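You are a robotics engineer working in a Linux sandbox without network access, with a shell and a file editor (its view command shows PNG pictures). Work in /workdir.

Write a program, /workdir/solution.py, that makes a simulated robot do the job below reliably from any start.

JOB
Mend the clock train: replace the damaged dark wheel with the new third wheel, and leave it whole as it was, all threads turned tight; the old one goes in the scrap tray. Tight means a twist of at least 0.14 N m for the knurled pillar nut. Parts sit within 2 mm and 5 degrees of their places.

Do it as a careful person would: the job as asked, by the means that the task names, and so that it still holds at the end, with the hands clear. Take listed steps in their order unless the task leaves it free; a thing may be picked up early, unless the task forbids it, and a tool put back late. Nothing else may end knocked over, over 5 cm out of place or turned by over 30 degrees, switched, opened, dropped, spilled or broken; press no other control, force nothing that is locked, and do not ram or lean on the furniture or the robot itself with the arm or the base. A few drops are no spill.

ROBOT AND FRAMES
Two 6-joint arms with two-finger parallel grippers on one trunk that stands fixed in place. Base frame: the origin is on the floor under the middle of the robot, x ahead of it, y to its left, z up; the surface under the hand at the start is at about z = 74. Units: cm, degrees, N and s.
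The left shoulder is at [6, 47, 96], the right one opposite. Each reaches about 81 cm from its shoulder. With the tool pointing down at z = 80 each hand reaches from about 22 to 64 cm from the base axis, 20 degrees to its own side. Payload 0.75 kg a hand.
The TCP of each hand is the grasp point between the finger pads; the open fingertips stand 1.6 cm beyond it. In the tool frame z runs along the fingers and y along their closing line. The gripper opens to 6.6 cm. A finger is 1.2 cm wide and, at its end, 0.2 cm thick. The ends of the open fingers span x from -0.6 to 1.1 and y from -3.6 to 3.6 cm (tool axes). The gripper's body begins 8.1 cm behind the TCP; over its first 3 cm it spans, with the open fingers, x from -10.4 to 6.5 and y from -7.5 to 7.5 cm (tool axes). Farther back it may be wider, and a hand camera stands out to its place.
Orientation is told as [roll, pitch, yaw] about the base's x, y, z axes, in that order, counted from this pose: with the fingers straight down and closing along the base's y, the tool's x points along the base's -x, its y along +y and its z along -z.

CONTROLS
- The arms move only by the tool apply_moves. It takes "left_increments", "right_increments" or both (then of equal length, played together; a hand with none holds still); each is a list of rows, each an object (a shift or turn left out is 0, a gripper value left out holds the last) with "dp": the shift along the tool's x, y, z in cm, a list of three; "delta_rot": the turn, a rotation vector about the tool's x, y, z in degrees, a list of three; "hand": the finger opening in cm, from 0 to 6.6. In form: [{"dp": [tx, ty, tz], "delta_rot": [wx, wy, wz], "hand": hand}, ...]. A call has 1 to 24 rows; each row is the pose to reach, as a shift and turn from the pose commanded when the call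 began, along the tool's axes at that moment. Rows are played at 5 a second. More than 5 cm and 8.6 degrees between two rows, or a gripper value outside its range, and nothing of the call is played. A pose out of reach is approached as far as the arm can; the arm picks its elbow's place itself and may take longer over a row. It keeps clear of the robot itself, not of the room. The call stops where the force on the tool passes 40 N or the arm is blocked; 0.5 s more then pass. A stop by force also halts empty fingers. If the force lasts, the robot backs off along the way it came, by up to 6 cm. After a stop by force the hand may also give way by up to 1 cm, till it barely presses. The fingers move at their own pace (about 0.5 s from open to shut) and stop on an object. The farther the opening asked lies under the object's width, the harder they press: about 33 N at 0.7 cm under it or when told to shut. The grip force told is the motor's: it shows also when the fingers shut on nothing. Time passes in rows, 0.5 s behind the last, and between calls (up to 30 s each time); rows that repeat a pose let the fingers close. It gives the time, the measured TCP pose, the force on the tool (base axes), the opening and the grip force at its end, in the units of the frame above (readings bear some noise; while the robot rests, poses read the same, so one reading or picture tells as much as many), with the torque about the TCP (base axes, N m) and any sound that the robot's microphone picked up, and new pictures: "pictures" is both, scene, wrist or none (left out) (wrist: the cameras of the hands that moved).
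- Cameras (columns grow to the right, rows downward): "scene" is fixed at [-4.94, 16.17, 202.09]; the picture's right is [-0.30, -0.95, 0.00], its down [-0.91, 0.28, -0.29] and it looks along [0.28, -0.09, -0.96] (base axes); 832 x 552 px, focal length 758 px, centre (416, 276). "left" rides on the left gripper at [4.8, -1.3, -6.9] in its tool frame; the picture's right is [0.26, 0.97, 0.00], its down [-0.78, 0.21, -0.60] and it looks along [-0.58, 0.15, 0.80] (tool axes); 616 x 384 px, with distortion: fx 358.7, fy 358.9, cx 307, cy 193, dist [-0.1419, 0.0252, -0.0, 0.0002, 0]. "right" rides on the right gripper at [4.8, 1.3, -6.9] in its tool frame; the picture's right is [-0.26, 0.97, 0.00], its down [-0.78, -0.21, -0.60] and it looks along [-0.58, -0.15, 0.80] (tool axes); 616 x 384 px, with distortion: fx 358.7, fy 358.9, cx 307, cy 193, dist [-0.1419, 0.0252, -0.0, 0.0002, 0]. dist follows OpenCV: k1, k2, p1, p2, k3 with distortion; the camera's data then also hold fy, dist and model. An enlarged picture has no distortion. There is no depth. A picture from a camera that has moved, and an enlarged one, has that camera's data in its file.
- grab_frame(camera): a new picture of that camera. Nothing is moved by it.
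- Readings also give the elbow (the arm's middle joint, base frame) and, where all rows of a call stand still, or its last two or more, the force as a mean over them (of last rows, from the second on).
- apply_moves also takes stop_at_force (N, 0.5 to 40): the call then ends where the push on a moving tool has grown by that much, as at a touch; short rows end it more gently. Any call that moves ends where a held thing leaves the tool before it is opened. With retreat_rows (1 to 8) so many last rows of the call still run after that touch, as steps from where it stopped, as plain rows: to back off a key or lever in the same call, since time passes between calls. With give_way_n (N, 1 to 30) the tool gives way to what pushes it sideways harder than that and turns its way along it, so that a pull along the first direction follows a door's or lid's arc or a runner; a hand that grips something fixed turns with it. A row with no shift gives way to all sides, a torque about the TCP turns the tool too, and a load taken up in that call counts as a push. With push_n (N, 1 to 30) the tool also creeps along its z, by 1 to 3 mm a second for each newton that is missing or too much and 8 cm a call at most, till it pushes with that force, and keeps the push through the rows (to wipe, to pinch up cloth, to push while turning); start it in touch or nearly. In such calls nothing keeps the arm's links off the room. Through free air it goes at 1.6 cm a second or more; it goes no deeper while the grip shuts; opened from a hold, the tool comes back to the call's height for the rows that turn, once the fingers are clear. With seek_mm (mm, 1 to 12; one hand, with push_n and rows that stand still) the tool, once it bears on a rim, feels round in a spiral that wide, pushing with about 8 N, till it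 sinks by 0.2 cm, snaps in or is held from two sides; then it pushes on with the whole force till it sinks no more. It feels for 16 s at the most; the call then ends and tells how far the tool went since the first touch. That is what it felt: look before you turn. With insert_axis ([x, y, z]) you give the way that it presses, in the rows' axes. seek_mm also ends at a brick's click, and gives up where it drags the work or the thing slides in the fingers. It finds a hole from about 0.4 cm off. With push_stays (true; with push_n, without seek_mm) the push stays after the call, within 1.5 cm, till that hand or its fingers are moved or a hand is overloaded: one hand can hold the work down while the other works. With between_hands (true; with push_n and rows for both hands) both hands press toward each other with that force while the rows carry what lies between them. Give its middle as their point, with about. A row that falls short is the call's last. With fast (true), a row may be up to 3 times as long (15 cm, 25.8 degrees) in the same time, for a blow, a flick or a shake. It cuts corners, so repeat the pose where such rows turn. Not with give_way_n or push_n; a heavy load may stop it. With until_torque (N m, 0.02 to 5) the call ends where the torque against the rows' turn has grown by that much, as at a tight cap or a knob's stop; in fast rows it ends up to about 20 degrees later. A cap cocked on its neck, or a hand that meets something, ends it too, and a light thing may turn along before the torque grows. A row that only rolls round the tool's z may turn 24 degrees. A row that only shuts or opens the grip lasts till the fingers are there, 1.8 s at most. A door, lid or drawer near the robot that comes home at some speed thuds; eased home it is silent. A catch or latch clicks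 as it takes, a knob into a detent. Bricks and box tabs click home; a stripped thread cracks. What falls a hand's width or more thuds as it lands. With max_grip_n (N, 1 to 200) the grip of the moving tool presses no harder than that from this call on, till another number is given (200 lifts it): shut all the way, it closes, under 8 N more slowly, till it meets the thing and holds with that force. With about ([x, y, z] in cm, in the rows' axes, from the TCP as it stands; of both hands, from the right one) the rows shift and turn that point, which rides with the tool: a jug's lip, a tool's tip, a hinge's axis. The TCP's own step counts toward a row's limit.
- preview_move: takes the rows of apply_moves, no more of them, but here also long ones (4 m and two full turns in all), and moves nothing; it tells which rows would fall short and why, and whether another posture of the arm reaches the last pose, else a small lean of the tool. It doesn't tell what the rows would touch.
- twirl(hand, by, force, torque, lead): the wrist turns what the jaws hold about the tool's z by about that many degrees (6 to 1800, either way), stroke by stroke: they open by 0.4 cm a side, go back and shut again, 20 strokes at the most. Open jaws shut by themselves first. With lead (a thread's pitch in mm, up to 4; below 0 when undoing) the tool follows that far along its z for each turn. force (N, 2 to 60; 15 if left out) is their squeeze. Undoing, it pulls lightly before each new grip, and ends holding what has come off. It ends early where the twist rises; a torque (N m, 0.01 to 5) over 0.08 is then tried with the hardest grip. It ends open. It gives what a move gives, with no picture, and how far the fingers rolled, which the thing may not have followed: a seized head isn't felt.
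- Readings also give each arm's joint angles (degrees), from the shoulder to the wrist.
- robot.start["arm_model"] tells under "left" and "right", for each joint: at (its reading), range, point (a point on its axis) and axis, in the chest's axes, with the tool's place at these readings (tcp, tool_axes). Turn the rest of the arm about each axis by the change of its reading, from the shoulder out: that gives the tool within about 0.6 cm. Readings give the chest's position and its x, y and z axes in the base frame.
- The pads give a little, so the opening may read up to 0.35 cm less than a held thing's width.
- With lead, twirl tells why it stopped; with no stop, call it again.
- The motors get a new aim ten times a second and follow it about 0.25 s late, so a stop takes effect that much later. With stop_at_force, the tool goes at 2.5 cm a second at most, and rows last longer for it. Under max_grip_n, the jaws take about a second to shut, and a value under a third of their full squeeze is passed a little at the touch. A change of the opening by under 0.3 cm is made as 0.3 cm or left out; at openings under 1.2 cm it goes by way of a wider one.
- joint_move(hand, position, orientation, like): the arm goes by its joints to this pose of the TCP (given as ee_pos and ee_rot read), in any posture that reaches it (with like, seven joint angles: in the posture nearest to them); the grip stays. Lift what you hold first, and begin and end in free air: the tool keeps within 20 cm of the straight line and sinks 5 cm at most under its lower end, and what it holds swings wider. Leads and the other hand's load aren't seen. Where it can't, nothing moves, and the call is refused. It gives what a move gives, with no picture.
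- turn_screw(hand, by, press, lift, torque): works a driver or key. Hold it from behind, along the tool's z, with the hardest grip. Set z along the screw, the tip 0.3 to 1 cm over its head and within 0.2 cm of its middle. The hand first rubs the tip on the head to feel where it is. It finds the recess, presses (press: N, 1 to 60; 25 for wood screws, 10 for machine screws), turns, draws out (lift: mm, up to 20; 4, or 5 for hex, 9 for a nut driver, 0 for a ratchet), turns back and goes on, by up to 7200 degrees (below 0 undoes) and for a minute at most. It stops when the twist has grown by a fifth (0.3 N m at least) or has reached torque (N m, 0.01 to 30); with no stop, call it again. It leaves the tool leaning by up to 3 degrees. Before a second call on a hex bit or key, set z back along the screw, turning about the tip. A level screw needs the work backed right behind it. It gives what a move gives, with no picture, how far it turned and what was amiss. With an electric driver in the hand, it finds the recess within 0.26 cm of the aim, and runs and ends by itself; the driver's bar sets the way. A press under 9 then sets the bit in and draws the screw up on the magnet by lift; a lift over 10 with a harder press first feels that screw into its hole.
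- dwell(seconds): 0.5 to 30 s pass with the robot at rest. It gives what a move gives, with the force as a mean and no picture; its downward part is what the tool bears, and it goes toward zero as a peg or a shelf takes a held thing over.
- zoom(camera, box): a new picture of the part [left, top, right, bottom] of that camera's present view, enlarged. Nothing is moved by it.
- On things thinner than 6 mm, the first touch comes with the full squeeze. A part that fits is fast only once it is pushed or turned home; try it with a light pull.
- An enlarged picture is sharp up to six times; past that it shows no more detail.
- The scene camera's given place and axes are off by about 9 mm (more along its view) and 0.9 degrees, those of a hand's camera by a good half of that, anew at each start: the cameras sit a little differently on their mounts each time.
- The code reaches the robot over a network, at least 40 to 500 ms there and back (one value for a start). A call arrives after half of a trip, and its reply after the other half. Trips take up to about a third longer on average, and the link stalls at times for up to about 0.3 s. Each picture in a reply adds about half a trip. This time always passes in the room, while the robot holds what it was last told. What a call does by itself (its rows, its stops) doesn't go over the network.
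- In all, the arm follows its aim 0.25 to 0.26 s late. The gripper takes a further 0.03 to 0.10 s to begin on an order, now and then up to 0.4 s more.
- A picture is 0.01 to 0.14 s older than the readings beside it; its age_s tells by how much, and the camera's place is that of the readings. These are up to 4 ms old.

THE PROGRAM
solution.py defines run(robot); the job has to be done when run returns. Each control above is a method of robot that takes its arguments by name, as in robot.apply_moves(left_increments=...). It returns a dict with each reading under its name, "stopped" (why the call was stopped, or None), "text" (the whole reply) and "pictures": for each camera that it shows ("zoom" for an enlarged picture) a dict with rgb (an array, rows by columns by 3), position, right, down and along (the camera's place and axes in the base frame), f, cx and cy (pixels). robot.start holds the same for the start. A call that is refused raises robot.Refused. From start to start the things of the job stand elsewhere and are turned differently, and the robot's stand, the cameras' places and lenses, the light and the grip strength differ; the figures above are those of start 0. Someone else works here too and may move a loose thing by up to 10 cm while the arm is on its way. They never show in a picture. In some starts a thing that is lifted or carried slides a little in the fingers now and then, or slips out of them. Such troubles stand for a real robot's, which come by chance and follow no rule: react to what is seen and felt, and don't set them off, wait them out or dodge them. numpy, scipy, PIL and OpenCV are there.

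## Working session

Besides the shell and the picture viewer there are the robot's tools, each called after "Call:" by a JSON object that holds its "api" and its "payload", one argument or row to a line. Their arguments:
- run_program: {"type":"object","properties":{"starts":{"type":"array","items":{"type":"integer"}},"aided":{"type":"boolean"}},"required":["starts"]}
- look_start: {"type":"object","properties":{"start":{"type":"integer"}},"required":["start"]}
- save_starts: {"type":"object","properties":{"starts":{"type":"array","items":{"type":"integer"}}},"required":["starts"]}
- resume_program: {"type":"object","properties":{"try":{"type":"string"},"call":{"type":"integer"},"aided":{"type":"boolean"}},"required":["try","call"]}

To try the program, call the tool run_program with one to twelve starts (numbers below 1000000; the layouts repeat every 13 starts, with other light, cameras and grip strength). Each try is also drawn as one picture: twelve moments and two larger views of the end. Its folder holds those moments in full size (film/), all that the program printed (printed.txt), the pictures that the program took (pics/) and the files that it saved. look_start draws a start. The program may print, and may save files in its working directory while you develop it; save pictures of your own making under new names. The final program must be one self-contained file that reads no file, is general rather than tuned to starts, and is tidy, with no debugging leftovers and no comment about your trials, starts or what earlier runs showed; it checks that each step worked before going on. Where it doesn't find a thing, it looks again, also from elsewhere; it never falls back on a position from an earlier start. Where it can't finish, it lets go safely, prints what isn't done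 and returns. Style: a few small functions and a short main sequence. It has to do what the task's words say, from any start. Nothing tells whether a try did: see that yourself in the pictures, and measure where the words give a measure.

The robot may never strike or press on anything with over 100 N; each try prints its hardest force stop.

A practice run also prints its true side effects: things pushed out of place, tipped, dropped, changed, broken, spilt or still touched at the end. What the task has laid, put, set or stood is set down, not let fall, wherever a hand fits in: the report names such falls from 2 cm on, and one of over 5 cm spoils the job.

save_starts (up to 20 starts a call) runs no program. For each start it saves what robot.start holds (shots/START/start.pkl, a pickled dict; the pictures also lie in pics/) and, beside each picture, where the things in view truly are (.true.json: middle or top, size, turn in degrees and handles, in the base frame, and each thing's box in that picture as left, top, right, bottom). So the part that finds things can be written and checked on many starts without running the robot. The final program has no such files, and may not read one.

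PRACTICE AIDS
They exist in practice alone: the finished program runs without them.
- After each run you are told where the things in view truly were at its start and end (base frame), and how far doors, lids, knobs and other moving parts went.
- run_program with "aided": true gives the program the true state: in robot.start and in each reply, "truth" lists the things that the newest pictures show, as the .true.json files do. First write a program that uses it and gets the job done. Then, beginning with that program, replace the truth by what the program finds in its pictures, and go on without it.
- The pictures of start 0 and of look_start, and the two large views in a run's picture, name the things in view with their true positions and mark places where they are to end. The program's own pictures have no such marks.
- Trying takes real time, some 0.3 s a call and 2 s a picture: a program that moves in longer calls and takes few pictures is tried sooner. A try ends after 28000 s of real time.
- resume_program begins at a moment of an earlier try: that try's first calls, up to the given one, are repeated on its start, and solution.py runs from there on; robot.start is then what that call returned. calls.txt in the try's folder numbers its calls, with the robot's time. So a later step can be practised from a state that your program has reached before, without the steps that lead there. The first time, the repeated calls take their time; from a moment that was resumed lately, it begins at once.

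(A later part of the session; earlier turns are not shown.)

```bash
cd /workdir && cat src/60_workshop.py src/70_plan.py
```

```text
# ---------------------------------------------------------------- finding things and moving about

class Workshop:
    """Both hands, the things on the table, and the ways to look and to move. One hand works at a time."""
    SEARCH_PLACES = [(x, y) for x in (32, 54) for y in (-24, 0, 24)]

    def __init__(self, robot):
        self.robot, self.busy, self.parts, self.camera_fix = robot, None, [], np.eye(4)
        self.hands = [Hand(robot, side) for side in ('right', 'left')]
        self.movement, self.tray = Movement(), Tray()

    def survey(self):
        """Finds the movement, the tray and the free mat, and lets each hand learn where it truly is."""
        for hand in self.hands:
            hand.jump(hand.home)
        self.bench = Bench(self.overview(), spun(90, (*np.mean(self.SEARCH_PLACES, 0), TABLE)))
        seen = self.search(self.movement)
        self.movement.pose = spun(bearing(seen[:3, 0]), (*seen[:2, 3], TABLE))
        self.camera_fix = self.movement.pose @ inverse(seen)
        self.tray.pose = self.search(self.tray)
        self.bench = Bench(self.overview(), self.movement.pose)
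        self.hands = [hand for hand in self.hands[::-1] if self.calibrate(hand)]
        if not self.hands:
            raise Failed('no hand camera shows the movement')

    def viewpoints(self, hand, target):
        """The poses from which a hand's camera sees a point from afar."""
        self.take_stock()
        point = hand.mount[:3, 3] + 28 * hand.mount[:3, :3] @ unit([0, -.1, 1])
        poses = [tool_pose(target, bearing(target - hand.chain.shoulder) + yaw, lean, point)
                 for lean in (-8, 4, 16) for yaw in (-15, 15, -40, 40)]
        return [pose for pose in poses if self.allowed(hand, pose, hand.gap, 5, 25)]

    def calibrate(self, hand):
        """Looks at the movement, if need be from several places; tells whether it was made out."""
        for pose in self.viewpoints(hand, carry(self.movement.pose, UP * 4))[:4]:
            self.travel(hand, pose)
            view = hand.picture()
            if hand.find_mount([hand.first_view, view]) and hand.sight(view, self.movement.bulk):
                self.check_direction(view)
                return True
        return False

    def check_direction(self, view):
        """Turns the movement's frame round if the bridge's jewels lie the other way."""
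        rings = np.vstack([circle(.3, NUT_SEAT, x) for x in ARBORS.values()])
        self.movement.pose = max((self.movement.pose @ spun(half) for half in (0, 180)),
                                 key=lambda pose: view.share(carry(pose, rings), 'no brass'))

    def loose_parts(self):
        return [part for part in self.parts if not part.fitted and all(hand.part is not part for hand in self.hands)]

    def others(self, thing=None):
        """The shapes of all that stands on the table, but for one thing and what the hands hold."""
        self.movement.fitted = {part.key for part in self.parts if part.fitted} if self.parts else self.movement.fitted
        things = [self.movement, self.tray] + self.loose_parts()
        shapes = [each.bulk for each in things if each is not thing and each.pose is not None]
        if thing in self.parts and thing.fitted:
            shapes[0] = movement_shape(self.movement.fitted - {thing.key}).moved(self.movement.pose)
        return shapes

    def take_stock(self, thing=None):
        self.bench.update(self.others(thing))

    def scene_view(self, reply):
        view = View(next(iter(reply['pictures'].values())))
        view.pose = self.camera_fix @ view.pose
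        return view

    def overview(self):
        self.park()
        return self.scene_view(self.robot.grab_frame(camera='scene'))

    def close_up(self, overview, place, radius=14):
        size = np.array(overview.valid.shape[::-1])
        half = np.minimum(size / size[1] * radius * overview.f / np.linalg.norm(place - overview.pose[:3, 3]), size / 2)
        middle = np.clip(overview.project(place), half, size - half)
        return self.scene_view(self.robot.zoom(camera='scene', box=np.r_[middle - half, middle + half].astype(int).tolist()))

    def masked(self, view, thing):
        """A view less the things that could be taken for the given one."""
        return view.without(*(Shape([solid for solid in shape.solids if solid[0] != 'wood']) for shape in self.others(thing)))

    def spot(self, view, thing, place, reach):
        """The pose of a thing that a view shows within reach of a place, or None."""
        spread = [1, 1, 1.2, 1, 1, 6] if thing is self.movement else [.8, .8, .6, *thing.wobble]
        fit = locate(self.masked(view, thing), thing.shape, thing.guesses(place), reach, spread)
        if fit.support < .5 or fit.count < 30:
            return None
        return fit.pose if thing is self.movement else thing.grounded(fit.pose, view.pose[:3, 3])

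    def outlooks(self):
        """The scene camera's view, then the hands' from place to place; each with its places and a closer look."""
        overview = self.overview()
        yield overview, self.SEARCH_PLACES, lambda place: self.close_up(overview, place)
        for place in self.SEARCH_PLACES:
            options = [(hand, pose) for hand in self.hands for pose in self.viewpoints(hand, np.r_[place, TABLE])[:1]]
            if options:
                hand, pose = min(options, key=lambda option: abs(option[0].chain.shoulder[1] - place[1]))
                self.travel(hand, pose)
                view = hand.unhidden(hand.picture())
                yield view, [place], lambda _: view

    def search(self, thing):
        """Looks for a thing all over the table, and gives its pose."""
        for view, places, closer in self.outlooks():
            guesses, tried = [pose for place in places for pose in thing.guesses(place)], []
            for pose in candidates(self.masked(view, thing), thing.shape, guesses, 13):
                place = thing.middle(pose)
                if len(tried) < len(places) + 1 and all(np.linalg.norm(place - other) > 3 for other in tried):
                    tried.append(place)
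                    found = self.spot(closer(place), thing, place, 3)
                    if found is not None:
                        return found
        raise Failed(f'the {thing.name} is nowhere to be seen')

    def review(self):
        """Finds the tray and the loose parts anew, in case they were moved."""
        view = self.overview()
        for thing in [self.tray] + self.loose_parts():
            place = thing.middle(thing.pose)
            seen = self.spot(self.close_up(view, place), thing, place, 2)
            thing.pose = self.search(thing) if seen is None else seen

    def look(self, hand):
        """A picture of a hand's camera; the hand's place is corrected by what it shows of the movement."""
        view = hand.picture()
        hand.sight(view, self.others()[0])
        return view

    def allowed(self, hand, pose, gap, margin=-.1, bend=17):
        """Whether a hand can take a pose with its elbow and wrist bent, and clear of the things and the robot."""
        joints = hand.joints_for(pose) if self.bench.clearance(pose, gap) > margin else None
        return joints is not None and joints[2] > bend and joints[4] > 12 and hand.clear_of_trunk(joints, gap)

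    def raised(self, hand, pose, height):
        """The pose lifted till fingers and load are at a height, and drawn in as far as the arm's length demands."""
        pose = shifted(pose, UP * max(0, height - carry(pose, hand.lowest_points()).min(0)[2]))
        for _ in range(12):
            joints = hand.joints_for(pose)
            if joints is not None and joints[2] > 14:
                break
            pose = shifted(pose, .6 * unit((hand.chain.shoulder - pose[:3, 3]) * [1, 1, 0]))
        return pose

    def lift(self, hand, by):
        hand.line(self.raised(hand, shifted(hand.pose, UP * by), TABLE), speed=1.5)

    def passable(self, hand, start, end):
        """Whether the way between two sets of joint angles leads through free air."""
        points = np.vstack([hand.lowest_points(), GRIPPER_BODY])
        return all(self.bench.height_over(self.bench.rough, carry(hand.pose_at(joints), points)) > 1.2
                   and hand.clear_of_trunk(joints, hand.gap) for joints in np.linspace(start, end, 25)[1:-1])

    def travel(self, hand, goal, gap=None):
        """Takes a hand to a pose: up, over whatever lies between, and down."""
        if self.busy is not hand:
            self.park()
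        self.busy = hand
        self.take_stock()
        for height in (86, 91, 97, 103):
            first, second = (self.raised(hand, pose, height) for pose in (hand.pose, goal))
            up, top = hand.straight(hand.pose, first, hand.joints), hand.joints_for(second)
            down = None if top is None else hand.straight(second, goal, top)
            if up and down and self.passable(hand, up[-1], top):
                return hand.follow(up + [top] + down, gap=gap)
        raise Failed(f'the {hand.side} hand finds no free way')

    def come_over(self, hand, part, goal, gap=None):
        """Takes a hand over a part's place. Leaning over a stud, its camera sees little, so it first looks from farther back."""
        back = shifted(goal, goal[:3, 2] * [-18, -18, 0] + UP)
        on_stud = isinstance(part, Nut) and (part.fitted or hand.part is part)
        if on_stud and angle(goal[:3, 2], -UP) > 10 and self.allowed(hand, back, hand.gap):
            self.travel(hand, back, gap)
            self.look(hand)
        self.travel(hand, goal, gap)

    def park(self):
        """Takes the hand that is at work out of the way."""
        if self.busy:
            self.travel(self.busy, self.busy.home)
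            self.busy = None


# ---------------------------------------------------------------- planning
# A hold is (its effort, hand, lean, height): one way to have a part in the fingers, whatever the spin.

HOVER = 4.


def effort(hand, poses):
    """How awkward a tool pose, or each of several, is for an arm; infinite out of its reach."""
    slack = hand.chain.slack(poses)
    twist = wrap(bearing(poses[..., :3, 1].T) - 90 - bearing((poses[..., :3, 3] - hand.chain.shoulder).T))
    lean, roll = np.degrees([np.arccos(-poses[..., 2, 2].clip(-1, 1)), np.arcsin(np.abs(poses[..., 2, 1]).clip(0, 1))])
    return np.where(slack > .5, lean / 40 + (twist / 110) ** 2 + roll / 15 + np.maximum(0, 4 - slack) / 3, np.inf)


def workable(shop, hand, pose, part, rise):
    """Whether a hand can come down on a part from so high."""
    return shop.allowed(hand, pose, part.opening) and shop.allowed(hand, shifted(pose, UP * rise), part.opening, bend=14)


def sweep(shop, hand, nut, lean):
    """The first and the last spin of the widest stroke that a hand can give a nut on its stud."""
    outward = bearing(carry(inverse(nut.seat), hand.chain.shoulder)) + 180
    runs = [[outward]]
    for spin in outward + np.arange(-160, 161, 10):
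        if workable(shop, hand, nut.seat @ nut.grasp(spin, lean), nut, 2.2):
            runs[-1].append(spin)
        else:
            runs.append([spin + 10])
    widest = max(runs, key=len)
    return widest[min(1, len(widest) - 1)], widest[-1]


def seat_poses(shop, hand, part, hold):
    """The tool poses that put a held part on its seat, each with its effort, the easiest first."""
    shop.take_stock(part)
    poses = np.array([part.seat @ spun(spin) @ inverse(hold) for spin in part.seat_spins])
    efforts = effort(hand, poses) + part.blindness(poses)
    for index in np.argsort(efforts):
        if efforts[index] < np.inf and workable(shop, hand, poses[index], part, part.lift):
            yield efforts[index], poses[index]


def fitting_holds(shop, part):
    """The holds in which a part can be taken from its seat or put on it."""
    holds = []
    for hand in shop.hands:
        for rank, lean in enumerate(part.leans):
            if isinstance(part, Nut):
                shop.take_stock(part)
                first, last = sweep(shop, hand, part, lean)
                midway = effort(hand, part.seat @ part.grasp((first + last) / 2, lean))
                efforts = [600 / (last - first) + lean / 25 + midway] if last - first > 55 else []
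            else:
                efforts = [next(seat_poses(shop, hand, part, inverse(part.grasp(spin, lean))), [np.inf])[0] + rank / 2
                           for spin in part.spins[:2]]
            holds += [(min(efforts), hand, lean, None)] if min(efforts, default=np.inf) < np.inf else []
    if not holds:
        raise Failed(f'the seat of the {part.name} is out of reach')
    return sorted(holds, key=lambda hold: hold[0])


def grasps(shop, part, pose, holds, spins):
    """Each hold and grasp with which a part can be taken from a pose, the easiest first."""
    options = [(hold, part.grasp(spin, *hold[2:])) for hold in holds for spin in spins]
    efforts = [hold[0] + effort(hold[1], pose @ grasp) for hold, grasp in options]
    for index in np.argsort(efforts):
        hold, grasp = options[index]
        if efforts[index] < np.inf and workable(shop, hold[1], pose @ grasp, part, part.lift if pose is part.seat else HOVER):
            yield hold, grasp


def lying_poses(shop, part, in_tray):
    """All poses in which a part could be laid in the tray, or on free mat."""
    bench, poses = shop.bench, []
    places = bench.places[::6, ::6][bench.room[::6, ::6] > 1]
    for azimuth in bearing(shop.movement.pose[:3, 0]) + np.arange(0, 360, 15):
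        outline = carry(spun(azimuth), part.footprint)[:, :2]
        free = places[bench.read(bench.room, places[:, None] + outline).min(1) > .6]
        spots = [carry(shop.tray.pose, UP * shop.tray.floor)] if in_tray else [(*place, TABLE) for place in free]
        poses += [spun(azimuth, spot) @ part.rests[0] for spot in spots]
    return np.reshape(poses, (-1, 4, 4))


def resting_pose(shop, hand, part, grasp, holds):
    """Where a hand best lays a part: on the mat, for one of the holds to take it again; without any, in the tray."""
    shop.take_stock(part)
    lying = lying_poses(shop, part, not holds)
    poses = np.concatenate([lying @ spun(half - yaw_of(grasp)) for half in (0, 180)])
    efforts = effort(hand, poses @ grasp) + np.linalg.norm((poses - part.seat)[:, :2, 3], axis=1) / 20
    if holds:
        efforts += np.tile(np.min([extra + effort(other, lying @ part.grasp(half, lean, height))
                                   for extra, other, lean, height in holds for half in (0, 180)], 0), 2)
    order = np.argsort(efforts)[:np.isfinite(efforts).sum()]
    for batch in np.array_split(order, len(order) // 200 + 1):
        for index in batch[shop.bench.clearance(poses[batch] @ grasp, part.opening) > -.1][:12]:
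            if workable(shop, hand, poses[index] @ grasp, part, HOVER) and (
                    not holds or any(grasps(shop, part, lying[index % len(lying)], holds, (0, 180)))):
                return poses[index]
    return None


def first_move(shop, part, holds, next_holds):
    """A hand and grasp, of the holds, with which a part can be taken and then laid for the next holds; or None."""
    shop.take_stock(part)
    useless = []
    for hold, grasp in grasps(shop, part, part.pose, holds, part.spins):
        if hold not in useless and resting_pose(shop, hold[1], part, grasp, next_holds) is not None:
            return hold[1], grasp
        useless.append(hold)
    return None
```

```bash
cd /workdir && cat src/80_steps.py src/90_main.py
```

```text
# ---------------------------------------------------------------- taking and laying down

def approach(shop, hand, part, grasp):
    """Brings the open fingers over a part and looks; gives the grasp as it then is, or None to plan anew."""
    shop.come_over(hand, part, shifted(part.pose @ grasp, UP * HOVER), gap=part.opening + (0 if part.fitted else 2.5))
    view = shop.look(hand)
    if part.fitted:
        return grasp
    seen = shop.spot(hand.unhidden(view), part, part.middle(part.pose), 4)
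    part.pose = shop.search(part) if seen is None else seen
    shop.take_stock(part)
    fingers = shifted(hand.pose, -UP * HOVER)
    grasp = min((spun(spin) @ grasp for spin in part.spins), key=lambda g: np.abs(difference(part.pose @ g, fingers)).sum())
    miss = difference(part.pose @ grasp, fingers)
    near = np.linalg.norm(miss[:3]) < 3 and np.linalg.norm(miss[3:]) < 20
    return grasp if seen is not None and near and workable(shop, hand, part.pose @ grasp, part, HOVER) else None


def close_on(hand, part, grasp):
    """Lowers the fingers round a part and shuts them; tells whether they have it."""
    goal = part.pose @ grasp
    hand.line(shifted(goal, UP * 2.5), speed=2, gap=part.opening)
    hand.line(goal, speed=1, free=False)
    hand.settle(goal, across=.12, height=.1, tries=3)
    hand.grip(0)
    if abs(hand.gap - part.width + .07) > .25:
        hand.grip(part.opening)
        hand.line(shifted(goal, UP * HOVER))
        return False
    hand.seize(part, grasp)
    return True


def take(shop, hand, part, grasp):
    """Takes a part up from where it is; tells whether the hand has it."""
    grasp = approach(shop, hand, part, grasp)
    if grasp is None or not close_on(hand, part, grasp):
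        return False
    if part.fitted and isinstance(part, Nut):
        unscrew(shop, hand, part)
    else:
        hand.line(shifted(hand.pose, UP * 1.5), speed=.5)
        shop.lift(hand, (part.lift if part.fitted else HOVER) - 1.5)
    part.fitted = False
    hand.gauge(shop.look(hand))
    return True


def sink(hand, goal, heights, push=3.):
    """Goes down toward a pose, height by height, till the tool bears on something; tells whether it did."""
    hand.line(shifted(goal, UP * heights[0]), speed=1, free=False)
    unloaded = hand.force[2]
    for height in heights[1:]:
        hand.line(shifted(goal, UP * height), speed=.3, free=False)
        if hand.force[2] - unloaded > push:
            return True
    return False


def let_go(shop, hand, part):
    part.pose, hand.part = hand.pose @ hand.hold, None
    hand.grip(part.opening)
    shop.lift(hand, HOVER)


def lay(shop, hand, holds):
    """Sets the held part down on the mat, for one of the holds to take it again; without any, in the tray."""
    part = hand.part
    for last_try in (False, False, True):
        pose = resting_pose(shop, hand, part, inverse(hand.hold), holds)
        if pose is None:
            raise Failed(f'there is no place to lay the {part.name}')
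        shop.travel(hand, shifted(pose @ inverse(hand.hold), UP * HOVER))
        view = shop.look(hand)
        hand.gauge(view)
        ground = spun(bearing(pose[:3, 0]), np.r_[part.middle(pose)[:2], TABLE])
        if last_try or hand.unhidden(view).share(carry(ground, part.footprint), 'mat' if holds else 'red') > .85:
            break
        shop.review()
    sink(hand, pose @ inverse(hand.hold), np.r_[.7, .15:-.9:-.25])
    let_go(shop, hand, part)


def bring(shop, part, next_holds):
    """Lays a part on the mat so that one of the next holds can take it; without any, in the tray."""
    for _ in range(5):
        holds = fitting_holds(shop, part) if part.fitted else [
            (0, hand, *way) for hand in shop.hands for way in [(lean, None) for lean in part.leans] + list(part.other_holds)]
        move = first_move(shop, part, holds, next_holds)
        if move is None:
            raise Failed(f'the {part.name} cannot be taken from where it is')
        if take(shop, move[0], part, move[1]):
            return lay(shop, move[0], next_holds)
    raise Failed(f'the {part.name} could not be picked up')


def fetch(shop, part):
    """Takes a loose part in a hold in which it can be fitted, if need be after laying it elsewhere; gives the hand."""
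    holds = fitting_holds(shop, part)
    for _ in range(7):
        shop.take_stock(part)
        hold, grasp = next(grasps(shop, part, part.pose, holds, part.spins), (None, None))
        if hold is None:
            bring(shop, part, holds)
        elif take(shop, hold[1], part, grasp):
            return hold[1]
    raise Failed(f'the {part.name} could not be picked up')


# ---------------------------------------------------------------- fitting

PECKS = [(0, 0), (0, 0), (.12, 0), (-.12, 0), (0, .12), (0, -.12), (.22, .1), (-.22, -.1), (.22, -.1), (-.22, .1)]


def line_up(shop, hand, seat, across):
    """Brings the held part just over a seat, after a last look; gives the tool's pose with the part on it."""
    part = hand.part
    hand.line(shifted(seat, UP * (part.entry + .7)) @ inverse(hand.hold), speed=1.5)
    hand.gauge(shop.look(hand))
    goal = seat @ inverse(hand.hold)
    hand.settle(shifted(goal, UP * (part.entry + .45)), hand.hold[:3, 3], across, height=.2, twist=part.twist)
    return goal


def peck(shop, hand, seat):
    """Sinks the held part toward a seat; gives how high over the seat it comes to bear."""
    sink(hand, line_up(shop, hand, seat, .05), np.arange(hand.part.entry + .2, -.25, -.22), 4)
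    return (hand.pose @ hand.hold - seat)[2, 3]


def find_holes(shop, hand, seat):
    """Lowers the held wheel or bridge, here and there, till it goes in; tells whether it did.

    The camera tells little of how far off the part is. The first touch beside the hole makes up for that.
    """
    part = hand.part
    ways = np.array([heading(yaw_of(hand.pose) + quarter) for quarter in (0, 90)])
    for count, offset in enumerate(PECKS):
        rise = peck(shop, hand, shifted(seat, offset @ ways))
        if rise < .3:
            return True
        if count == 0 and abs(rise - part.entry) < .35:
            sight_line = hand.pose[:3, :3] @ (hand.hold - hand.mount)[:3, 3]
            seat = shifted(seat, sight_line * (rise - part.entry) / sight_line[2])
        hand.line(shifted(hand.pose, UP * (part.entry + .5 - rise)), speed=.5, free=False)
    return False


def find_stud(shop, hand, seat):
    """Feels the held nut onto its stud; tells whether it seems to sit there. The arm yields outward as it presses."""
    nut, inward = hand.part, unit((hand.chain.shoulder - seat[:3, 3]) * [1, 1, 0])
    goal = line_up(shop, hand, shifted(seat, .15 * inward), .08)
    hand.line(shifted(goal, UP * (nut.entry + .1)), speed=.3, free=False)
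    hand.play([hand.aim] * 2, push_n=5, seek_mm=4, insert_axis=(-hand.reading[2, :3]).tolist())
    miss = (hand.pose @ hand.hold - seat)[:3, 3]
    return np.linalg.norm(miss[:2]) < .55 and -.35 < miss[2] < nut.entry


def insert(shop, hand):
    """Lowers the held part till it is in its hole or on its studs, and keeps hold of it; tells whether it went in."""
    part = hand.part
    goal = next(seat_poses(shop, hand, part, hand.hold), (None, None))[1]
    if goal is None:
        return False
    seat, aside = goal @ hand.hold, part.sidestep * shop.movement.pose[:3, 0]
    shop.come_over(hand, part, shifted(goal, aside + UP * part.lift))
    hand.gauge(shop.look(hand))
    hand.line(shifted(seat, aside + UP * (part.entry + 1.2)) @ inverse(hand.hold), speed=1.5)
    if (find_stud if isinstance(part, Nut) else find_holes)(shop, hand, seat):
        return True
    shop.lift(hand, part.lift - (hand.pose @ hand.hold - seat)[2, 3])
    return False


def fit(shop, part):
    """Fetches a loose part and puts it in its place; a nut is turned tight."""
    for _ in range(3):
        hand = fetch(shop, part)
        if insert(shop, hand) and (not isinstance(part, Nut) or screw_on(shop, hand, part)):
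            let_go(shop, hand, part)
            part.pose, part.fitted = part.seat, True
            return
        lay(shop, hand, fitting_holds(shop, part))
    raise Failed(f'the {part.name} does not go into its place')


# ---------------------------------------------------------------- threads

class Wrench:
    """A hand that turns a nut on its stud, stroke by stroke. rise is how high the nut stands over its seat."""
    PITCH, EASY_GRIP, TWIST_PER_NEWTON = .1, 1.7, .0095

    def __init__(self, shop, hand, nut, rise):
        self.hand, self.nut, self.rise, self.turns = hand, nut, rise, 0
        self.lean = min(nut.leans, key=lambda lean: abs(lean - angle(hand.pose[:3, 2], -UP)))
        shop.take_stock(nut)
        self.ends = sweep(shop, hand, nut, self.lean)
        self.full_twist = np.clip(self.TWIST_PER_NEWTON * hand.squeeze, .16, .24)
        hand.part = None

    @property
    def spin(self):
        return self.ends[0] + (yaw_of(inverse(self.nut.seat) @ self.hand.pose) - self.ends[0] + 15) % 360 - 15

    def pose(self, spin, rise):
        return shifted(self.nut.seat @ self.nut.grasp(spin, self.lean), UP * rise)

    def height(self):
        """How far the pads stand over where they hold a seated nut."""
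        return carry(self.hand.pose - self.pose(0, 0), FINGERTIP)[2]

    def swing(self, spin, gap, first_rise, last_rise, pace=None, **options):
        """Sets the fingers to a gap and swings to a spin, from one height to another; tells whether it got there."""
        hand, count = self.hand, int(abs(spin - self.spin) / (pace or (17 if self.lean else 23))) + 2
        path = [hand.joints]
        for station in np.linspace((self.spin, first_rise), (spin, last_rise), count)[1:]:
            path.append(hand.joints_for(self.pose(*station), path[-1]))
            if path[-1] is None:
                raise Failed(f'the {self.nut.name} is out of reach')
        aims = hand.aims_along(path, 1.5)
        return hand.play([hand.aim] + aims + aims[-1:], gap, fast=True, **options)

    def go_back(self, spin):
        """Swings the open fingers to a spin, and learns from where they come to rest."""
        hand, goal = self.hand, self.pose(spin, self.rise)
        self.swing(spin, self.nut.opening, self.rise, self.rise)
        hand.lag += .5 * np.clip(hand.joints_for(goal, hand.joints) - hand.joints, -.6, .6)
        hand.settle(goal, across=.2, height=.2, twist=3, tries=2)

    def stroke(self, spin, gap=0, press=0., **options):
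        """Grips the nut and turns it to a spin, following its thread; tells whether it got there."""
        start, rise = self.spin, self.rise - press
        done = self.swing(spin, gap, rise, rise + (spin - start) / 360 * self.PITCH, **options)
        if abs(self.hand.gap - self.nut.width) > .4:
            raise Lost(f'the {self.nut.name} is not between the fingers')
        self.hand.feel(FINGERTIP, self.nut.seat[:3, 3] + UP * (self.rise + self.nut.half_height))
        self.turns += abs(self.spin - start) / 360
        self.rise = np.clip(self.rise + (self.spin - start) / 360 * self.PITCH, 0, self.nut.landing)
        return done

    def comes_off(self):
        """Pulls at the gripped nut. If that lifts it off its stud, it is in the hand from then on."""
        hand, nut, start, height = self.hand, self.nut, self.hand.pose, self.height()
        for pull in (.8, 1.4, 2):
            hand.line(shifted(start, UP * pull), speed=.7, free=False)
            if self.height() - height > .5:
                nut.pose = shifted(nut.seat, UP * (nut.landing + self.height() - height))
                hand.seize(nut, nut.grasp(self.spin, self.lean))
                return True
            if hand.force[2] < -9:
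                break
        hand.line(start, free=False)
        return False

    def tighten(self):
        """Turns on slowly with the full grip; tells whether the twist came up well past what is asked."""
        self.go_back(min(self.spin + 45, self.ends[1]))
        return not self.stroke(self.spin - 45, pace=2.5, until_torque=self.full_twist)


def unscrew(shop, hand, nut):
    """Undoes the gripped nut till a pull lifts it off its stud, and keeps hold of it."""
    wrench = Wrench(shop, hand, nut, 0)
    hand.feel(FINGERTIP, nut.middle(nut.seat))
    if wrench.ends[1] - wrench.spin > 120:
        wrench.stroke(wrench.spin + 80)
    while wrench.turns < 12:
        wrench.stroke(wrench.ends[1])
        if wrench.turns > 5.9 and wrench.comes_off():
            return
        wrench.go_back(wrench.ends[0])
    raise Failed(f'the {nut.name} does not come off')


def screw_on(shop, hand, nut):
    """Turns the nut, which rests on its stud, down and tight. If its thread does not take, it stays in the hand."""
    wrench = Wrench(shop, hand, nut, nut.landing)
    press = nut.landing - wrench.height() + .2
    wrench.stroke(min(wrench.spin + 30, wrench.ends[1]), press=press)
    wrench.stroke(wrench.ends[0], press=press)
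    if wrench.comes_off():
        return False
    for _ in range(int(9 * 360 / np.ptp(wrench.ends))):
        wrench.go_back(wrench.ends[1])
        free = wrench.stroke(wrench.ends[0], wrench.EASY_GRIP, until_torque=.1)
        if wrench.turns > (7.5 if free else 4.5) and wrench.tighten():
            return True
    raise Failed(f'the {nut.name} does not turn tight')


# ---------------------------------------------------------------- the job

def list_parts(shop):
    """The nuts, the bridge, the escape wheel and the damaged wheel in the order in which they come out; the new wheel."""
    movement = shop.movement
    shop.parts = [Nut(f'{end} pillar nut', x, movement, (x, 0, NUT_SEAT)) for end, x in zip(('first', 'second'), PILLARS)]
    shop.parts += [Bridge('train bridge', 'bridge', movement, (0, 0, BRIDGE_SEAT)), Wheel('escape wheel', 'escape', movement),
                   Wheel('damaged wheel', 'third', movement, 'dark'), Wheel('new wheel', 'third', movement)]
    new = shop.parts[-1]
    new.fitted, new.pose = False, None
    new.pose = shop.search(new)
    return shop.parts


def take_out(shop, part):
    bring(shop, part, fitting_holds(shop, part))


def scrap(shop, part):
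    """Lays a part in the tray and looks whether it is there."""
    for _ in range(3):
        bring(shop, part, None)
        shop.review()
        if np.all(np.abs(carry(inverse(shop.tray.pose), part.middle(part.pose))[:2]) < 5):
            return
    raise Failed(f'the {part.name} does not stay in the tray')


def back_off(shop):
    """Opens the hand that is at work, and lifts it clear."""
    hand = shop.busy
    hand.part = None
    hand.grip(max(hand.gap + 1, 2) if hand.gap < 3 else hand.gap)
    hand.line(shop.raised(hand, hand.pose, 86), speed=1.5, free=False)


def persist(shop, step, part):
    """Does a step; where the part slips away, finds it again and begins anew."""
    for _ in range(3):
        try:
            return step(shop, part)
        except Lost as trouble:
            print(f'Trying again: {trouble}.')
            back_off(shop)
            part.fitted = False
            try:
                part.pose = shop.search(part)
            except Failed:
                part.fitted, part.pose = True, part.seat
    raise Failed(f'the {part.name} keeps slipping away')


def leave_off(shop):
    """Lays down what is held, and takes the hand out of the way."""
    hand = shop.busy
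    if hand and hand.part:
        hand.line(shop.raised(hand, hand.pose, 86), speed=1.5, free=False)
        lay(shop, hand, [(0, hand, lean, None) for lean in hand.part.leans])
    elif hand:
        back_off(shop)
    shop.park()


def run(robot):
    shop, undone = Workshop(robot), ['find the parts and mend the train']
    try:
        shop.survey()
        first_nut, second_nut, bridge, escape, damaged, new = list_parts(shop)
        steps = [(take_out, part) for part in (first_nut, second_nut, bridge, escape)] + [(scrap, damaged)]
        steps += [(fit, part) for part in (new, escape, bridge, second_nut, first_nut)]
        undone = [f'{step.__name__.replace("_", " ")} the {part.name}' for step, part in steps]
        for step, part in steps:
            persist(shop, step, part)
            undone.pop(0)
        shop.park()
    except (Failed, robot.Refused) as trouble:
        print(f'Stopped: {trouble}. Not done: {", ".join(undone) or "park the hand"}.')
        with contextlib.suppress(Failed, robot.Refused):
            leave_off(shop)
```

```bash
cd /workdir && cat src/40_hand.py src/30_shapes.py
```

```text
# ---------------------------------------------------------------- the arms

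MOVING_JOINTS = [0, 1, 3, 4, 5, 6]
TRUNK_FRONT, TRUNK_TOP = 17.3, 86.


class Chain:
    """An arm's kinematics, from the model that the robot gives."""

    def __init__(self, start, side):
        model = start['arm_model'][side]
        chest = frame(np.array(start['chest axes']).T, start['chest position'])
        self.at, self.limits = (np.array(model[key], float)[MOVING_JOINTS] for key in ('at', 'range'))
        self.points = carry(chest, model['point'])[MOVING_JOINTS]
        self.axes = np.array([unit(chest[:3, :3] @ model['axis'][j]) for j in MOVING_JOINTS])
        self.tool = chest @ frame(Rotation.from_matrix(np.array(model['tool_axes']).T).as_matrix(), model['tcp'])
        self.shoulder = self.points[1]
        self.arm_length = sum(np.linalg.norm(self.points[b] - self.points[a]) for a, b in ((1, 2), (2, 4)))
        self.hand_length = np.linalg.norm(self.tool[:3, 3] - self.points[4])

    def forward(self, joints):
        """The tool's pose, and its change (as nudged takes it) for a degree of each joint."""
        pose, points, axes = np.eye(4), [], []
        for point, axis, rotation in zip(self.points, self.axes, turn(self.axes * (joints - self.at)[:, None])):
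            points.append(carry(pose, point))
            axes.append(pose[:3, :3] @ axis)
            pose = pose @ frame(rotation, point - rotation @ point)
        pose = pose @ self.tool
        return pose, np.c_[np.radians(np.cross(axes, pose[:3, 3] - points)), axes].T

    def slack(self, pose):
        """How much farther the arm could stretch toward the wrist's place."""
        wrist = pose[..., :3, 3] - self.hand_length * pose[..., :3, 2]
        return self.arm_length - np.linalg.norm(wrist - self.shoulder, axis=-1)

    def usual_joints(self, goal):
        """A first guess of the joint angles for a pose."""
        outward = bearing(goal[:3, 3] - self.hand_length * goal[:3, 2] - self.shoulder)
        sense = np.sign(self.axes[0, 2])
        return np.array([sense * outward, 25, 60, 0, 85, wrap(sense * (outward - yaw_of(goal)))])

    def solve(self, goal, joints):
        """Joint angles near the given ones that reach the goal, or None."""
        if self.slack(goal) < .02:
            return None
        joints = np.array(joints, float)
        for _ in range(25):
            pose, slopes = self.forward(joints)
            miss = difference(goal, pose)
            if np.abs(miss).max() < 1e-3:
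                joints[5] = wrap(joints[5])
                inside = np.all((joints > self.limits[:, 0] + 3) & (joints < self.limits[:, 1] - 3))
                return joints if inside else None
            step = np.linalg.solve(slopes.T @ slopes + 1e-7 * np.eye(6), slopes.T @ miss)
            joints += step * min(1, 25 / np.abs(step).max())
            joints[2] = max(joints[2], 3)
        return None


class Hand:
    """One arm with its gripper and camera.

    The readings are off, so their error is learnt from pictures of the movement: joint offsets, a shift
    of the base, and a rest that holds only near the last picture. The joints stick, so each is aimed beyond
    its goal by the lag that it has shown in that direction.
    """
    ERROR_SPREAD = np.r_[1.5, 1.5, 1.5, 3, 3, 3, 1.8, 1.8, .5, .07, .07, .07, .25, .25, .25]

    def __init__(self, robot, side):
        self.robot, self.side = robot, side
        self.chain = Chain(robot.start, side)
        self.error, self.error_doubt = np.zeros(15), np.diag(self.ERROR_SPREAD ** 2)
        self.lag = np.array([[-.29, -1.8, -.85, -.1, -.08, -.25], [.29, -.45, -.15, .1, .08, .25]])
        self.take(robot.start)
        self.aim = None
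        self.last_sight = self.reading
        self.first_view = View(robot.start['pictures'][side])
        self.mount = inverse(self.reading) @ self.first_view.pose
        self.home = tool_pose(self.chain.shoulder + (38, 0, 13), 0, 0)
        self.part, self.hold = None, None

    def take(self, reply):
        value = {key[len(self.side) + 1:]: item for key, item in reply.items() if key.startswith(self.side + '_')}
        self.reply = reply
        self.reading = frame(Rotation.from_euler('xyz', value['ee_rot'], degrees=True).as_matrix() @ TOOL_DOWN,
                             value['ee_pos'])
        self.gap, self.squeeze = value['finger_gap'], value['grasp_force']
        self.force, self.torque = np.array(value['wrist_force']), np.array(value['ft_torque'])
        joints = np.array(value['joint angles'])[MOVING_JOINTS]
        finer = self.chain.solve(self.reading, joints)
        self.joints = joints if finer is None or np.abs(finer - joints).max() > 1 else finer

    def error_map(self, joints):
        return np.c_[self.chain.forward(joints)[1], np.eye(6)[:, :3], np.eye(6)]

    @property
    def pose(self):
        """Where the tool truly is."""
        return nudged(self.reading, self.error_map(self.joints) @ self.error)

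    def pose_at(self, joints):
        return nudged(self.chain.forward(joints)[0], self.error_map(joints) @ self.error)

    def clear_of_trunk(self, joints, gap):
        points = carry(self.chain.forward(joints)[0], np.vstack([finger_points(round(gap, 1)), GRIPPER_BODY]))
        return not np.any((points[:, 0] < TRUNK_FRONT) & (points[:, 2] < TRUNK_TOP))

    def lowest_points(self):
        """Points on the fingers and their load, in the tool's frame."""
        return np.vstack([finger_points(round(self.gap, 1))] + ([self.load.points] if self.part else []))

    @property
    def load(self):
        """The shape of the part that is held, in the tool's frame."""
        return self.part.shape(carry(inverse(self.hold), self.mount[:3, 3])).moved(self.hold)

    def joints_for(self, goal, near=None):
        """The joint readings at which the tool is truly at the goal, or None."""
        joints = self.chain.usual_joints(goal) if near is None else near
        for _ in range(3 if near is None else 2):
            if joints is not None:
                joints = self.chain.solve(nudged(goal, -self.error_map(joints) @ self.error), joints)
        return joints

    def doubt_here(self):
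        """Lets the local part of the error fade with the way gone since the last picture."""
        gone = difference(self.reading, self.last_sight)
        keep = np.r_[np.ones(9), np.full(6, .9 * np.exp(-np.linalg.norm(gone / [8, 8, 8, 30, 30, 30])))]
        self.error = self.error * keep
        self.error_doubt = self.error_doubt * np.outer(keep, keep) + np.diag((1 - keep ** 2) * self.ERROR_SPREAD ** 2)
        self.last_sight = self.reading
        slopes = self.error_map(self.joints)
        return slopes @ self.error_doubt @ slopes.T

    def learn(self, change, doubt):
        """Takes in that the tool was seen at nudged(self.pose, change)."""
        slopes = self.error_map(self.joints)
        gain = self.error_doubt @ slopes.T @ np.linalg.inv(slopes @ self.error_doubt @ slopes.T + doubt)
        self.error = self.error + gain @ change
        self.error_doubt = self.error_doubt - gain @ slopes @ self.error_doubt

    def jump(self, pose):
        """Goes to a pose as read, which makes the commanded pose known."""
        angles = Rotation.from_matrix(pose[:3, :3] @ TOOL_DOWN).as_euler('xyz', degrees=True)
        like = np.insert(self.joints, 2, 0).tolist()
        self.take(self.robot.joint_move(hand=self.side, position=pose[:3, 3].tolist(), orientation=angles.tolist(),
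                                        like=like))
        self.aim = self.chain.solve(pose, self.joints)

    def stay(self):
        """Makes the commanded pose known again, as one that leaves the joints where they are."""
        self.jump(self.chain.forward(self.joints + self.lag.mean(0))[0])

    def play(self, aims, gap=None, fast=False, **options):
        """Commands a row for each set of joint angles, more where the step is long; tells whether all were played."""
        rows, start = [], self.aim
        for aim in aims:
            count = self.rows_between(start, aim, *((13, 25.4) if fast else (4.6, 8.2)))
            rows += list(np.linspace(start, aim, count + 1)[1:])
            start = aim
        for first in range(0, len(rows), 24):
            back = inverse(self.chain.forward(self.aim)[0])
            steps = [back @ self.chain.forward(row)[0] for row in rows[first:first + 24]]
            increments = [{'dp': step[:3, 3].tolist(), 'delta_rot': turn_of(step[:3, :3]).tolist(),
                           **({} if gap is None else {'hand': float(gap)})} for step in steps]
            self.take(self.robot.apply_moves(**{self.side + '_increments': increments}, fast=fast, **options))
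            self.aim, stopped = rows[first:first + 24][-1], self.reply['stopped']
            if stopped or 'push_n' in options:
                self.stay()
            if self.part and gap is None and self.gap < self.part.width - .4:
                raise Lost(f'the {self.part.name} slipped out of the fingers')
            if stopped:
                return False
        return True

    def rows_between(self, start, end, shift, swing):
        """How many rows it takes from one set of joint angles to another, by at most so much a row."""
        poses = [self.chain.forward(q)[0] for q in np.linspace(start, end, int(np.abs(end - start).max() / 30) + 2)]
        steps = np.array([difference(b, a) for a, b in zip(poses, poses[1:])])
        size = max(np.linalg.norm(steps[:, :3], axis=1).max() / shift, np.linalg.norm(steps[:, 3:], axis=1).max() / swing)
        return max(1, int(np.ceil(size * len(steps) * (1 if len(steps) == 1 and size <= 1 else 1.06))))

    def aim_at(self, joints, before):
        """What to command to get from one set of joint angles to another."""
        return joints + self.lag.mean(0) + np.clip((joints - before) / .03, -1, 1) * (self.lag[1] - self.lag[0]) / 2

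    def note_lag(self, before, ways):
        """Learns from the joints that were to move in free air, each up (1) or down (-1)."""
        for j in np.flatnonzero(ways):
            edge = int(ways[j] > 0)
            change = self.aim[j] - self.joints[j] - self.lag[edge, j]
            if (self.joints[j] - before[j]) * ways[j] > .1 or change * ways[j] > 0 or j > 2:
                self.lag[edge, j] += .35 * np.clip(change, -.6, .6)
                self.lag[1 - edge, j] += (.35 if j > 2 else .15) * np.clip(change, -.6, .6)

    def aims_along(self, path, least=0.):
        """What to command for a path of joint angles; a joint that moves by less than least in all is left slack."""
        return [self.aim_at(b, np.where(np.ptp(path, axis=0) > least, a, b)) for a, b in zip(path, path[1:])]

    def follow(self, path, speed=4., free=True, **options):
        """Goes through a list of joint angles, by speed cm a row."""
        rows = [self.joints]
        for joints in path:
            count = self.rows_between(rows[-1], joints, speed, min(7.5, 4 * speed))
            rows += list(np.linspace(rows[-1], joints, count + 1)[1:])
        aims = self.aims_along(rows)
        done = self.play(aims + aims[-1:], **options)
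        if free and (not done or np.abs(self.joints - path[-1]).max() > 5):
            self.stay()
            raise Failed(f'the {self.side} arm was held up on its way')
        if free:
            last_leg = path[-1] - ([rows[0]] + list(path))[-2]
            self.note_lag(rows[0], np.sign(last_leg) * (np.abs(last_leg) > .3))
        return done

    def straight(self, start, goal, joints):
        """The joint angles along the straight way between two true poses, or None."""
        way, path = difference(goal, start), [joints]
        count = int(max(np.linalg.norm(way[:3]) / 3, np.linalg.norm(way[3:]) / 8)) + 1
        for share in np.arange(1, count + 1) / count:
            path.append(self.joints_for(nudged(start, way * share), path[-1]))
            if path[-1] is None:
                return None
        return path[1:]

    def line(self, goal, **options):
        """Goes straight to a true pose."""
        path = self.straight(self.pose, goal, self.joints)
        if path is None:
            raise Failed(f'a place is out of the {self.side} arm\'s reach')
        return self.follow(path, **options)

    def slopes_at(self, point):
        """How a point of the tool shifts, and how the tool turns, for a degree of each joint."""
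        pose, slopes = self.chain.forward(self.joints)
        slopes[:3] += np.radians(np.cross(slopes[3:].T, pose[:3, :3] @ point)).T
        return slopes

    def settle(self, goal, point=FINGERTIP, across=.07, height=.12, twist=1.5, tries=5):
        """Brings a point of the tool to its place in the goal pose; the wrist takes up what the arm cannot."""
        target = carry(goal, point)
        for _ in range(tries):
            pose = self.pose
            miss = np.r_[target - carry(pose, point), difference(goal, pose)[3:]]
            if np.linalg.norm(miss[:2]) < across and abs(miss[2]) < height and np.linalg.norm(miss[3:]) < twist:
                return True
            step = self.best_step(self.slopes_at(point), miss, np.r_[across / 3, across / 3, height, [twist / 2] * 3])
            before = self.joints
            if not self.play([self.aim_at(before + step, before)]):
                return False
            self.note_lag(before, np.sign(step))
        return False

    @staticmethod
    def best_step(slopes, miss, tolerance):
        """The joint step that best cancels a miss, leaving out the joints that would have too little to do."""
        least, used = np.array([.15, .15, .25, 0, 0, .3]), np.ones(6, bool)
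        while True:
            step = np.zeros(6)
            step[used] = np.linalg.lstsq(slopes[:, used] / tolerance[:, None], miss / tolerance, rcond=None)[0]
            idle = used & (np.abs(step) < least)
            if not idle.any():
                return step
            used[np.argmax(np.where(idle, 1 - np.abs(step) / (least + 1e-9), -1))] = False

    def grip(self, gap):
        self.play([self.aim] * 2, gap)

    def seize(self, part, grasp):
        """Notes that the fingers have shut on a part, which they were to take with a grasp."""
        slide = difference(inverse(self.pose) @ part.pose, inverse(grasp)) * [1, 0, 1, 0, 1, 0]
        self.part, self.hold = part, nudged(inverse(grasp), slide)

    def picture(self):
        view = View(self.robot.grab_frame(camera=self.side)['pictures'][self.side])
        view.pose = self.pose @ self.mount
        return view

    def unhidden(self, view):
        """A picture of this hand less what the fingers and their load hide."""
        shape = fingers_shape(self.gap) + self.load if self.part else fingers_shape(self.gap)
        return view.without(shape.moved(self.pose))

    def find_mount(self, views):
        """Finds how the camera sits, from the open fingers in its pictures."""
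        shape, given = fingers_shape(self.gap), self.mount
        trials = []
        for depth in np.arange(-1.5, 1.6, .3):
            points = carry(inverse(shifted(given, given[:3, 2] * depth)), shape.points)
            for view in views:
                slide, score = best_slide(view, shape, view.pixels(points), 64, 3)
                trials.append((score, given[:3, 2] * depth - given[:3, :2] @ slide / view.f * points[0, 2]))
        terms = [(view, shape, lambda x: carry(inverse(nudged(given, x)), shape.points)) for view in views]
        fits = [Fit(terms, [.6] * 3 + [.35] * 3, np.r_[shift, 0, 0, 0], (16, 10, 5, 3, 3))
                for _, shift in sorted(trials, key=lambda trial: -trial[0])[:4]]
        best = max(fits, key=lambda fit: fit.support)
        if best.support > .6:
            self.mount = nudged(given, best.x)
        return best.support > .6

    def sight(self, view, shape):
        """Corrects the tool's place, and the view's, from a picture of a shape that stands in the room."""
        spread = np.sqrt(np.diag(self.doubt_here())) + [.08, .08, .08, .3, .3, .3]
        pose, seen = self.pose, self.unhidden(view)
        terms = [(seen, shape, lambda x: carry(inverse(nudged(pose, x) @ self.mount), shape.points))]
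        fits = [Fit(terms, spread, reaches=(8, 5, 3, 3))]
        lost = spread[3:].max() > 1.5
        if lost or fits[0].support < .5:
            for yaw in (-7, -3.5, 0, 3.5, 7) if lost else (0,):
                turned = swung(pose, shape.points.mean(0), UP * yaw)
                pixels = seen.pixels(terms[0][2](difference(turned, pose)))
                slide, _ = best_slide(seen, shape, pixels, 130 if lost else 40, 4)
                camera = turned @ self.mount
                swing = camera[:3, :2] @ np.degrees([slide[1], -slide[0]]) / view.f
                start = difference(swung(turned, camera[:3, 3], swing), pose)
                fits.append(Fit(terms, spread + [.2, .2, .2, .7, .7, .7], start, (20, 12, 8, 5, 3, 3)))
        fit = max(fits, key=lambda each: each.merit)
        if fit.support < (.55 if lost else .4) or fit.count < (120 if lost else 20):
            return False
        self.learn(fit.x, fit.doubt + np.diag([.01, .01, .01, .03, .03, .03]) ** 2)
        view.pose = self.pose @ self.mount
        return True

    def gauge(self, view):
        """Measures how the held part sits between the pads; tells whether it was seen well enough."""
        seen = self.part.seen_in(self, view, self.pose @ self.hold)
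        if seen is not None:
            self.hold = inverse(self.pose) @ seen
        return seen is not None

    def feel(self, point, place):
        """Corrects the tool's place from the fingers having shut on something fixed, midway between them."""
        self.doubt_here()
        across = np.r_[self.pose[:3, 1], 0, 0, 0]
        miss = (place - carry(self.pose, point)) @ across[:3]
        self.learn(miss * across, 1e3 * (np.eye(6) - np.outer(across, across)) + .06 ** 2 * np.eye(6))


# ---------------------------------------------------------------- what the things look like
# The movement's frame: x along the train from the barrel to the escape wheel, z up from the table top.
# A loose part's frame has its origin in the middle of its underside (a wheel's: at its lower pivot's end).

TABLE = 74.0
PLATE_TOP, WHEEL_SEAT, BRIDGE_SEAT, NUT_SEAT, STUD_TOP = 2.2, 1.6, 7.6, 8.0, 8.95
PILLARS = (-8.7, 8.7)
ARBORS = {'barrel': -4.2, 'centre': -.476, 'third': 2.747, 'escape': 5.58}
DISCS = {'barrel': (3.1, .7, 2.5), 'centre': (2.6, 2.8, 3.05), 'third': (2.2, 3.5, 3.75), 'escape': (1.65, 4.2, 4.45)}
TEETH, OPENINGS = .24, {'third': 1.93, 'escape': 1.3}
CORNERS = [(a, b) for a in (-1, 1) for b in (-1, 1)]
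FINGERTIP = np.array([.25, 0, 1.6])


def circle(radius, z, x=0., y=0., sides=24):
    around = np.linspace(0, 2 * np.pi, sides, endpoint=False)
    return np.c_[x + radius * np.cos(around), y + radius * np.sin(around), np.full(sides, z)]


def cylinder(radius, low, high, x=0., y=0., sides=24):
    return np.vstack([circle(radius, z, x, y, sides) for z in (low, high)])


def slab(half_x, half_y, rounding, low, high):
    return np.vstack([cylinder(rounding, low, high, a * (half_x - rounding), b * (half_y - rounding))
                      for a, b in CORNERS])


def lattice(low, high, spacing=1.3):
    """Points that fill a box."""
    axes = [np.linspace(a, b, int(np.ceil((b - a) / spacing)) + 1) for a, b in zip(low, high)]
    return np.stack(np.meshgrid(*axes), -1).reshape(-1, 3)


GRIPPER_BODY = np.vstack([lattice((-3.5, -7.5, -12), (3.5, 7.5, -8), 2), lattice((-10.4, -2.6, -14), (-4, 2.6, -9.7), 2),
                          lattice((3.5, -2.8, -8.5), (6.5, 2.8, -6)), lattice((-4, -4, -24), (6, 4, -14), 4)])


@functools.cache
def finger_points(gap):
    """Points on both fingers, in the tool's frame."""
    points = []
    for z in np.r_[1.6:-2:-.4, -2:-8:-1]:
        low, high, thick = (np.interp(z, [-4.5, -1.4, 1.6], values)
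                            for values in ([-2.3, -1.07, -.25], [2.2, 1.42, .75], [3, 1.33, .15]))
        points += [(x, side * (gap / 2 + y), z) for x in np.linspace(low, high, 5)
                   for y in (0, thick / 2, thick) for side in (-1, 1)]
    return np.array(points)


def fingers_shape(gap):
    """The last 3 cm of both fingers, in the tool's frame; what lies behind only hides."""
    solids = []
    for side in (-1, 1):
        tip = [(x, y, 1.6) for x in (-.25, .75) for y in (0, .15)]
        rear = [(-1.07, .17, -1.4), (1.3, .17, -1.4), (-1.07, 1.33, -1.4), (1.42, 1.33, -1.4)]
        root = [(x, y, z) for x in (-1.3, 1.6) for y in (0, 1.7) for z in (-1.1, -2.5)]
        root += [(x, y, -4.5) for x in (-2.3, 2.2) for y in (0, 3)]
        for material, corners in (('black', tip + rear), (None, root)):
            solids.append((material, (np.array(corners) + [0, gap / 2, 0]) * [1, side, 1]))
    return Shape(solids)


def bridge_shape(eye=None):
    jewels = [('steel', circle(.38, .4, x)) for x in ARBORS.values()]
    return Shape([('brass', slab(9.7, 1, .99, 0, .4))] + jewels)


def nut_shape(eye=None):
    """Only its top counts, since its side mirrors what is around."""
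    top = np.vstack([circle(1.02, 1.4, sides=48), circle(1.05, 1.2, sides=48)])
    return Shape([(None, cylinder(.65, 0, .3)), ('steel', top), ('no steel', circle(.325, 1.4))])


def wheel_shape(name, material, eye):
    """A wheel as seen from a point: the nearer solids come last."""
    radius, low, high = DISCS[name]
    lower = [('steel', cylinder(.15, 0, .6)), ('steel', cylinder(.3, .6, low - .9)),
             ('steel', cylinder(.47, low - .9, low - .2))]
    upper = [(None, cylinder(.5, high, high + .25)), ('steel', cylinder(.3, high + .25, 6)),
             ('steel', cylinder(.15, 6, 6.4))]
    disc, toward = [(material, cylinder(radius + TEETH, low, high, sides=48))], unit(eye - UP * low)
    if abs(toward[2]) > .35:
        opening = circle(OPENINGS[name], low, sides=48)
        opening[opening[:, :2] @ toward[:2] * toward[2] > 0, 2] = high
        disc.append(('no ' + material, opening))
    return Shape(lower + disc + upper if toward[2] > 0 else upper[::-1] + disc + lower[::-1])


def movement_shape(fitted):
    """The movement with those of 'third', 'escape', 'bridge' and the nuts (named by their x) that are fitted."""
    solids = [('wood', slab(11.2, 5.48, .15, 0, 1))]
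    solids += [('steel', circle(.36, 1.15, a * 10.4, b * 4.7)) for a, b in CORNERS]
    solids += [('brass', slab(10, 4.2, 1, 1.8, PLATE_TOP))]
    solids += [('steel', circle(.36, PLATE_TOP, a * 8.6, b * 3)) for a, b in CORNERS]
    wheels = [name for name in ARBORS if name in fitted | {'barrel', 'centre'}]
    solids += [('no brass', circle(.17, PLATE_TOP, ARBORS[name])) for name in ARBORS if name not in wheels]
    for name in wheels:
        radius, low, high = DISCS[name]
        solids += [(None, cylinder(radius + TEETH, WHEEL_SEAT + low, WHEEL_SEAT + high, ARBORS[name])),
                   (None, cylinder(.35, PLATE_TOP, 8.2, ARBORS[name]))]
    solids += [(None, cylinder(.7, PLATE_TOP, BRIDGE_SEAT, x)) for x in PILLARS]
    if 'bridge' in fitted:
        solids += bridge_shape().moved(frame(position=UP * BRIDGE_SEAT)).solids
    for x in PILLARS:
        stud = np.vstack([cylinder(.3, NUT_SEAT, STUD_TOP - .1, x), circle(.22, STUD_TOP, x)])
        solids += [(None, cylinder(1.15, NUT_SEAT, 9.4, x)) if x in fitted else ('steel', stud)]
    return Shape(solids)
```

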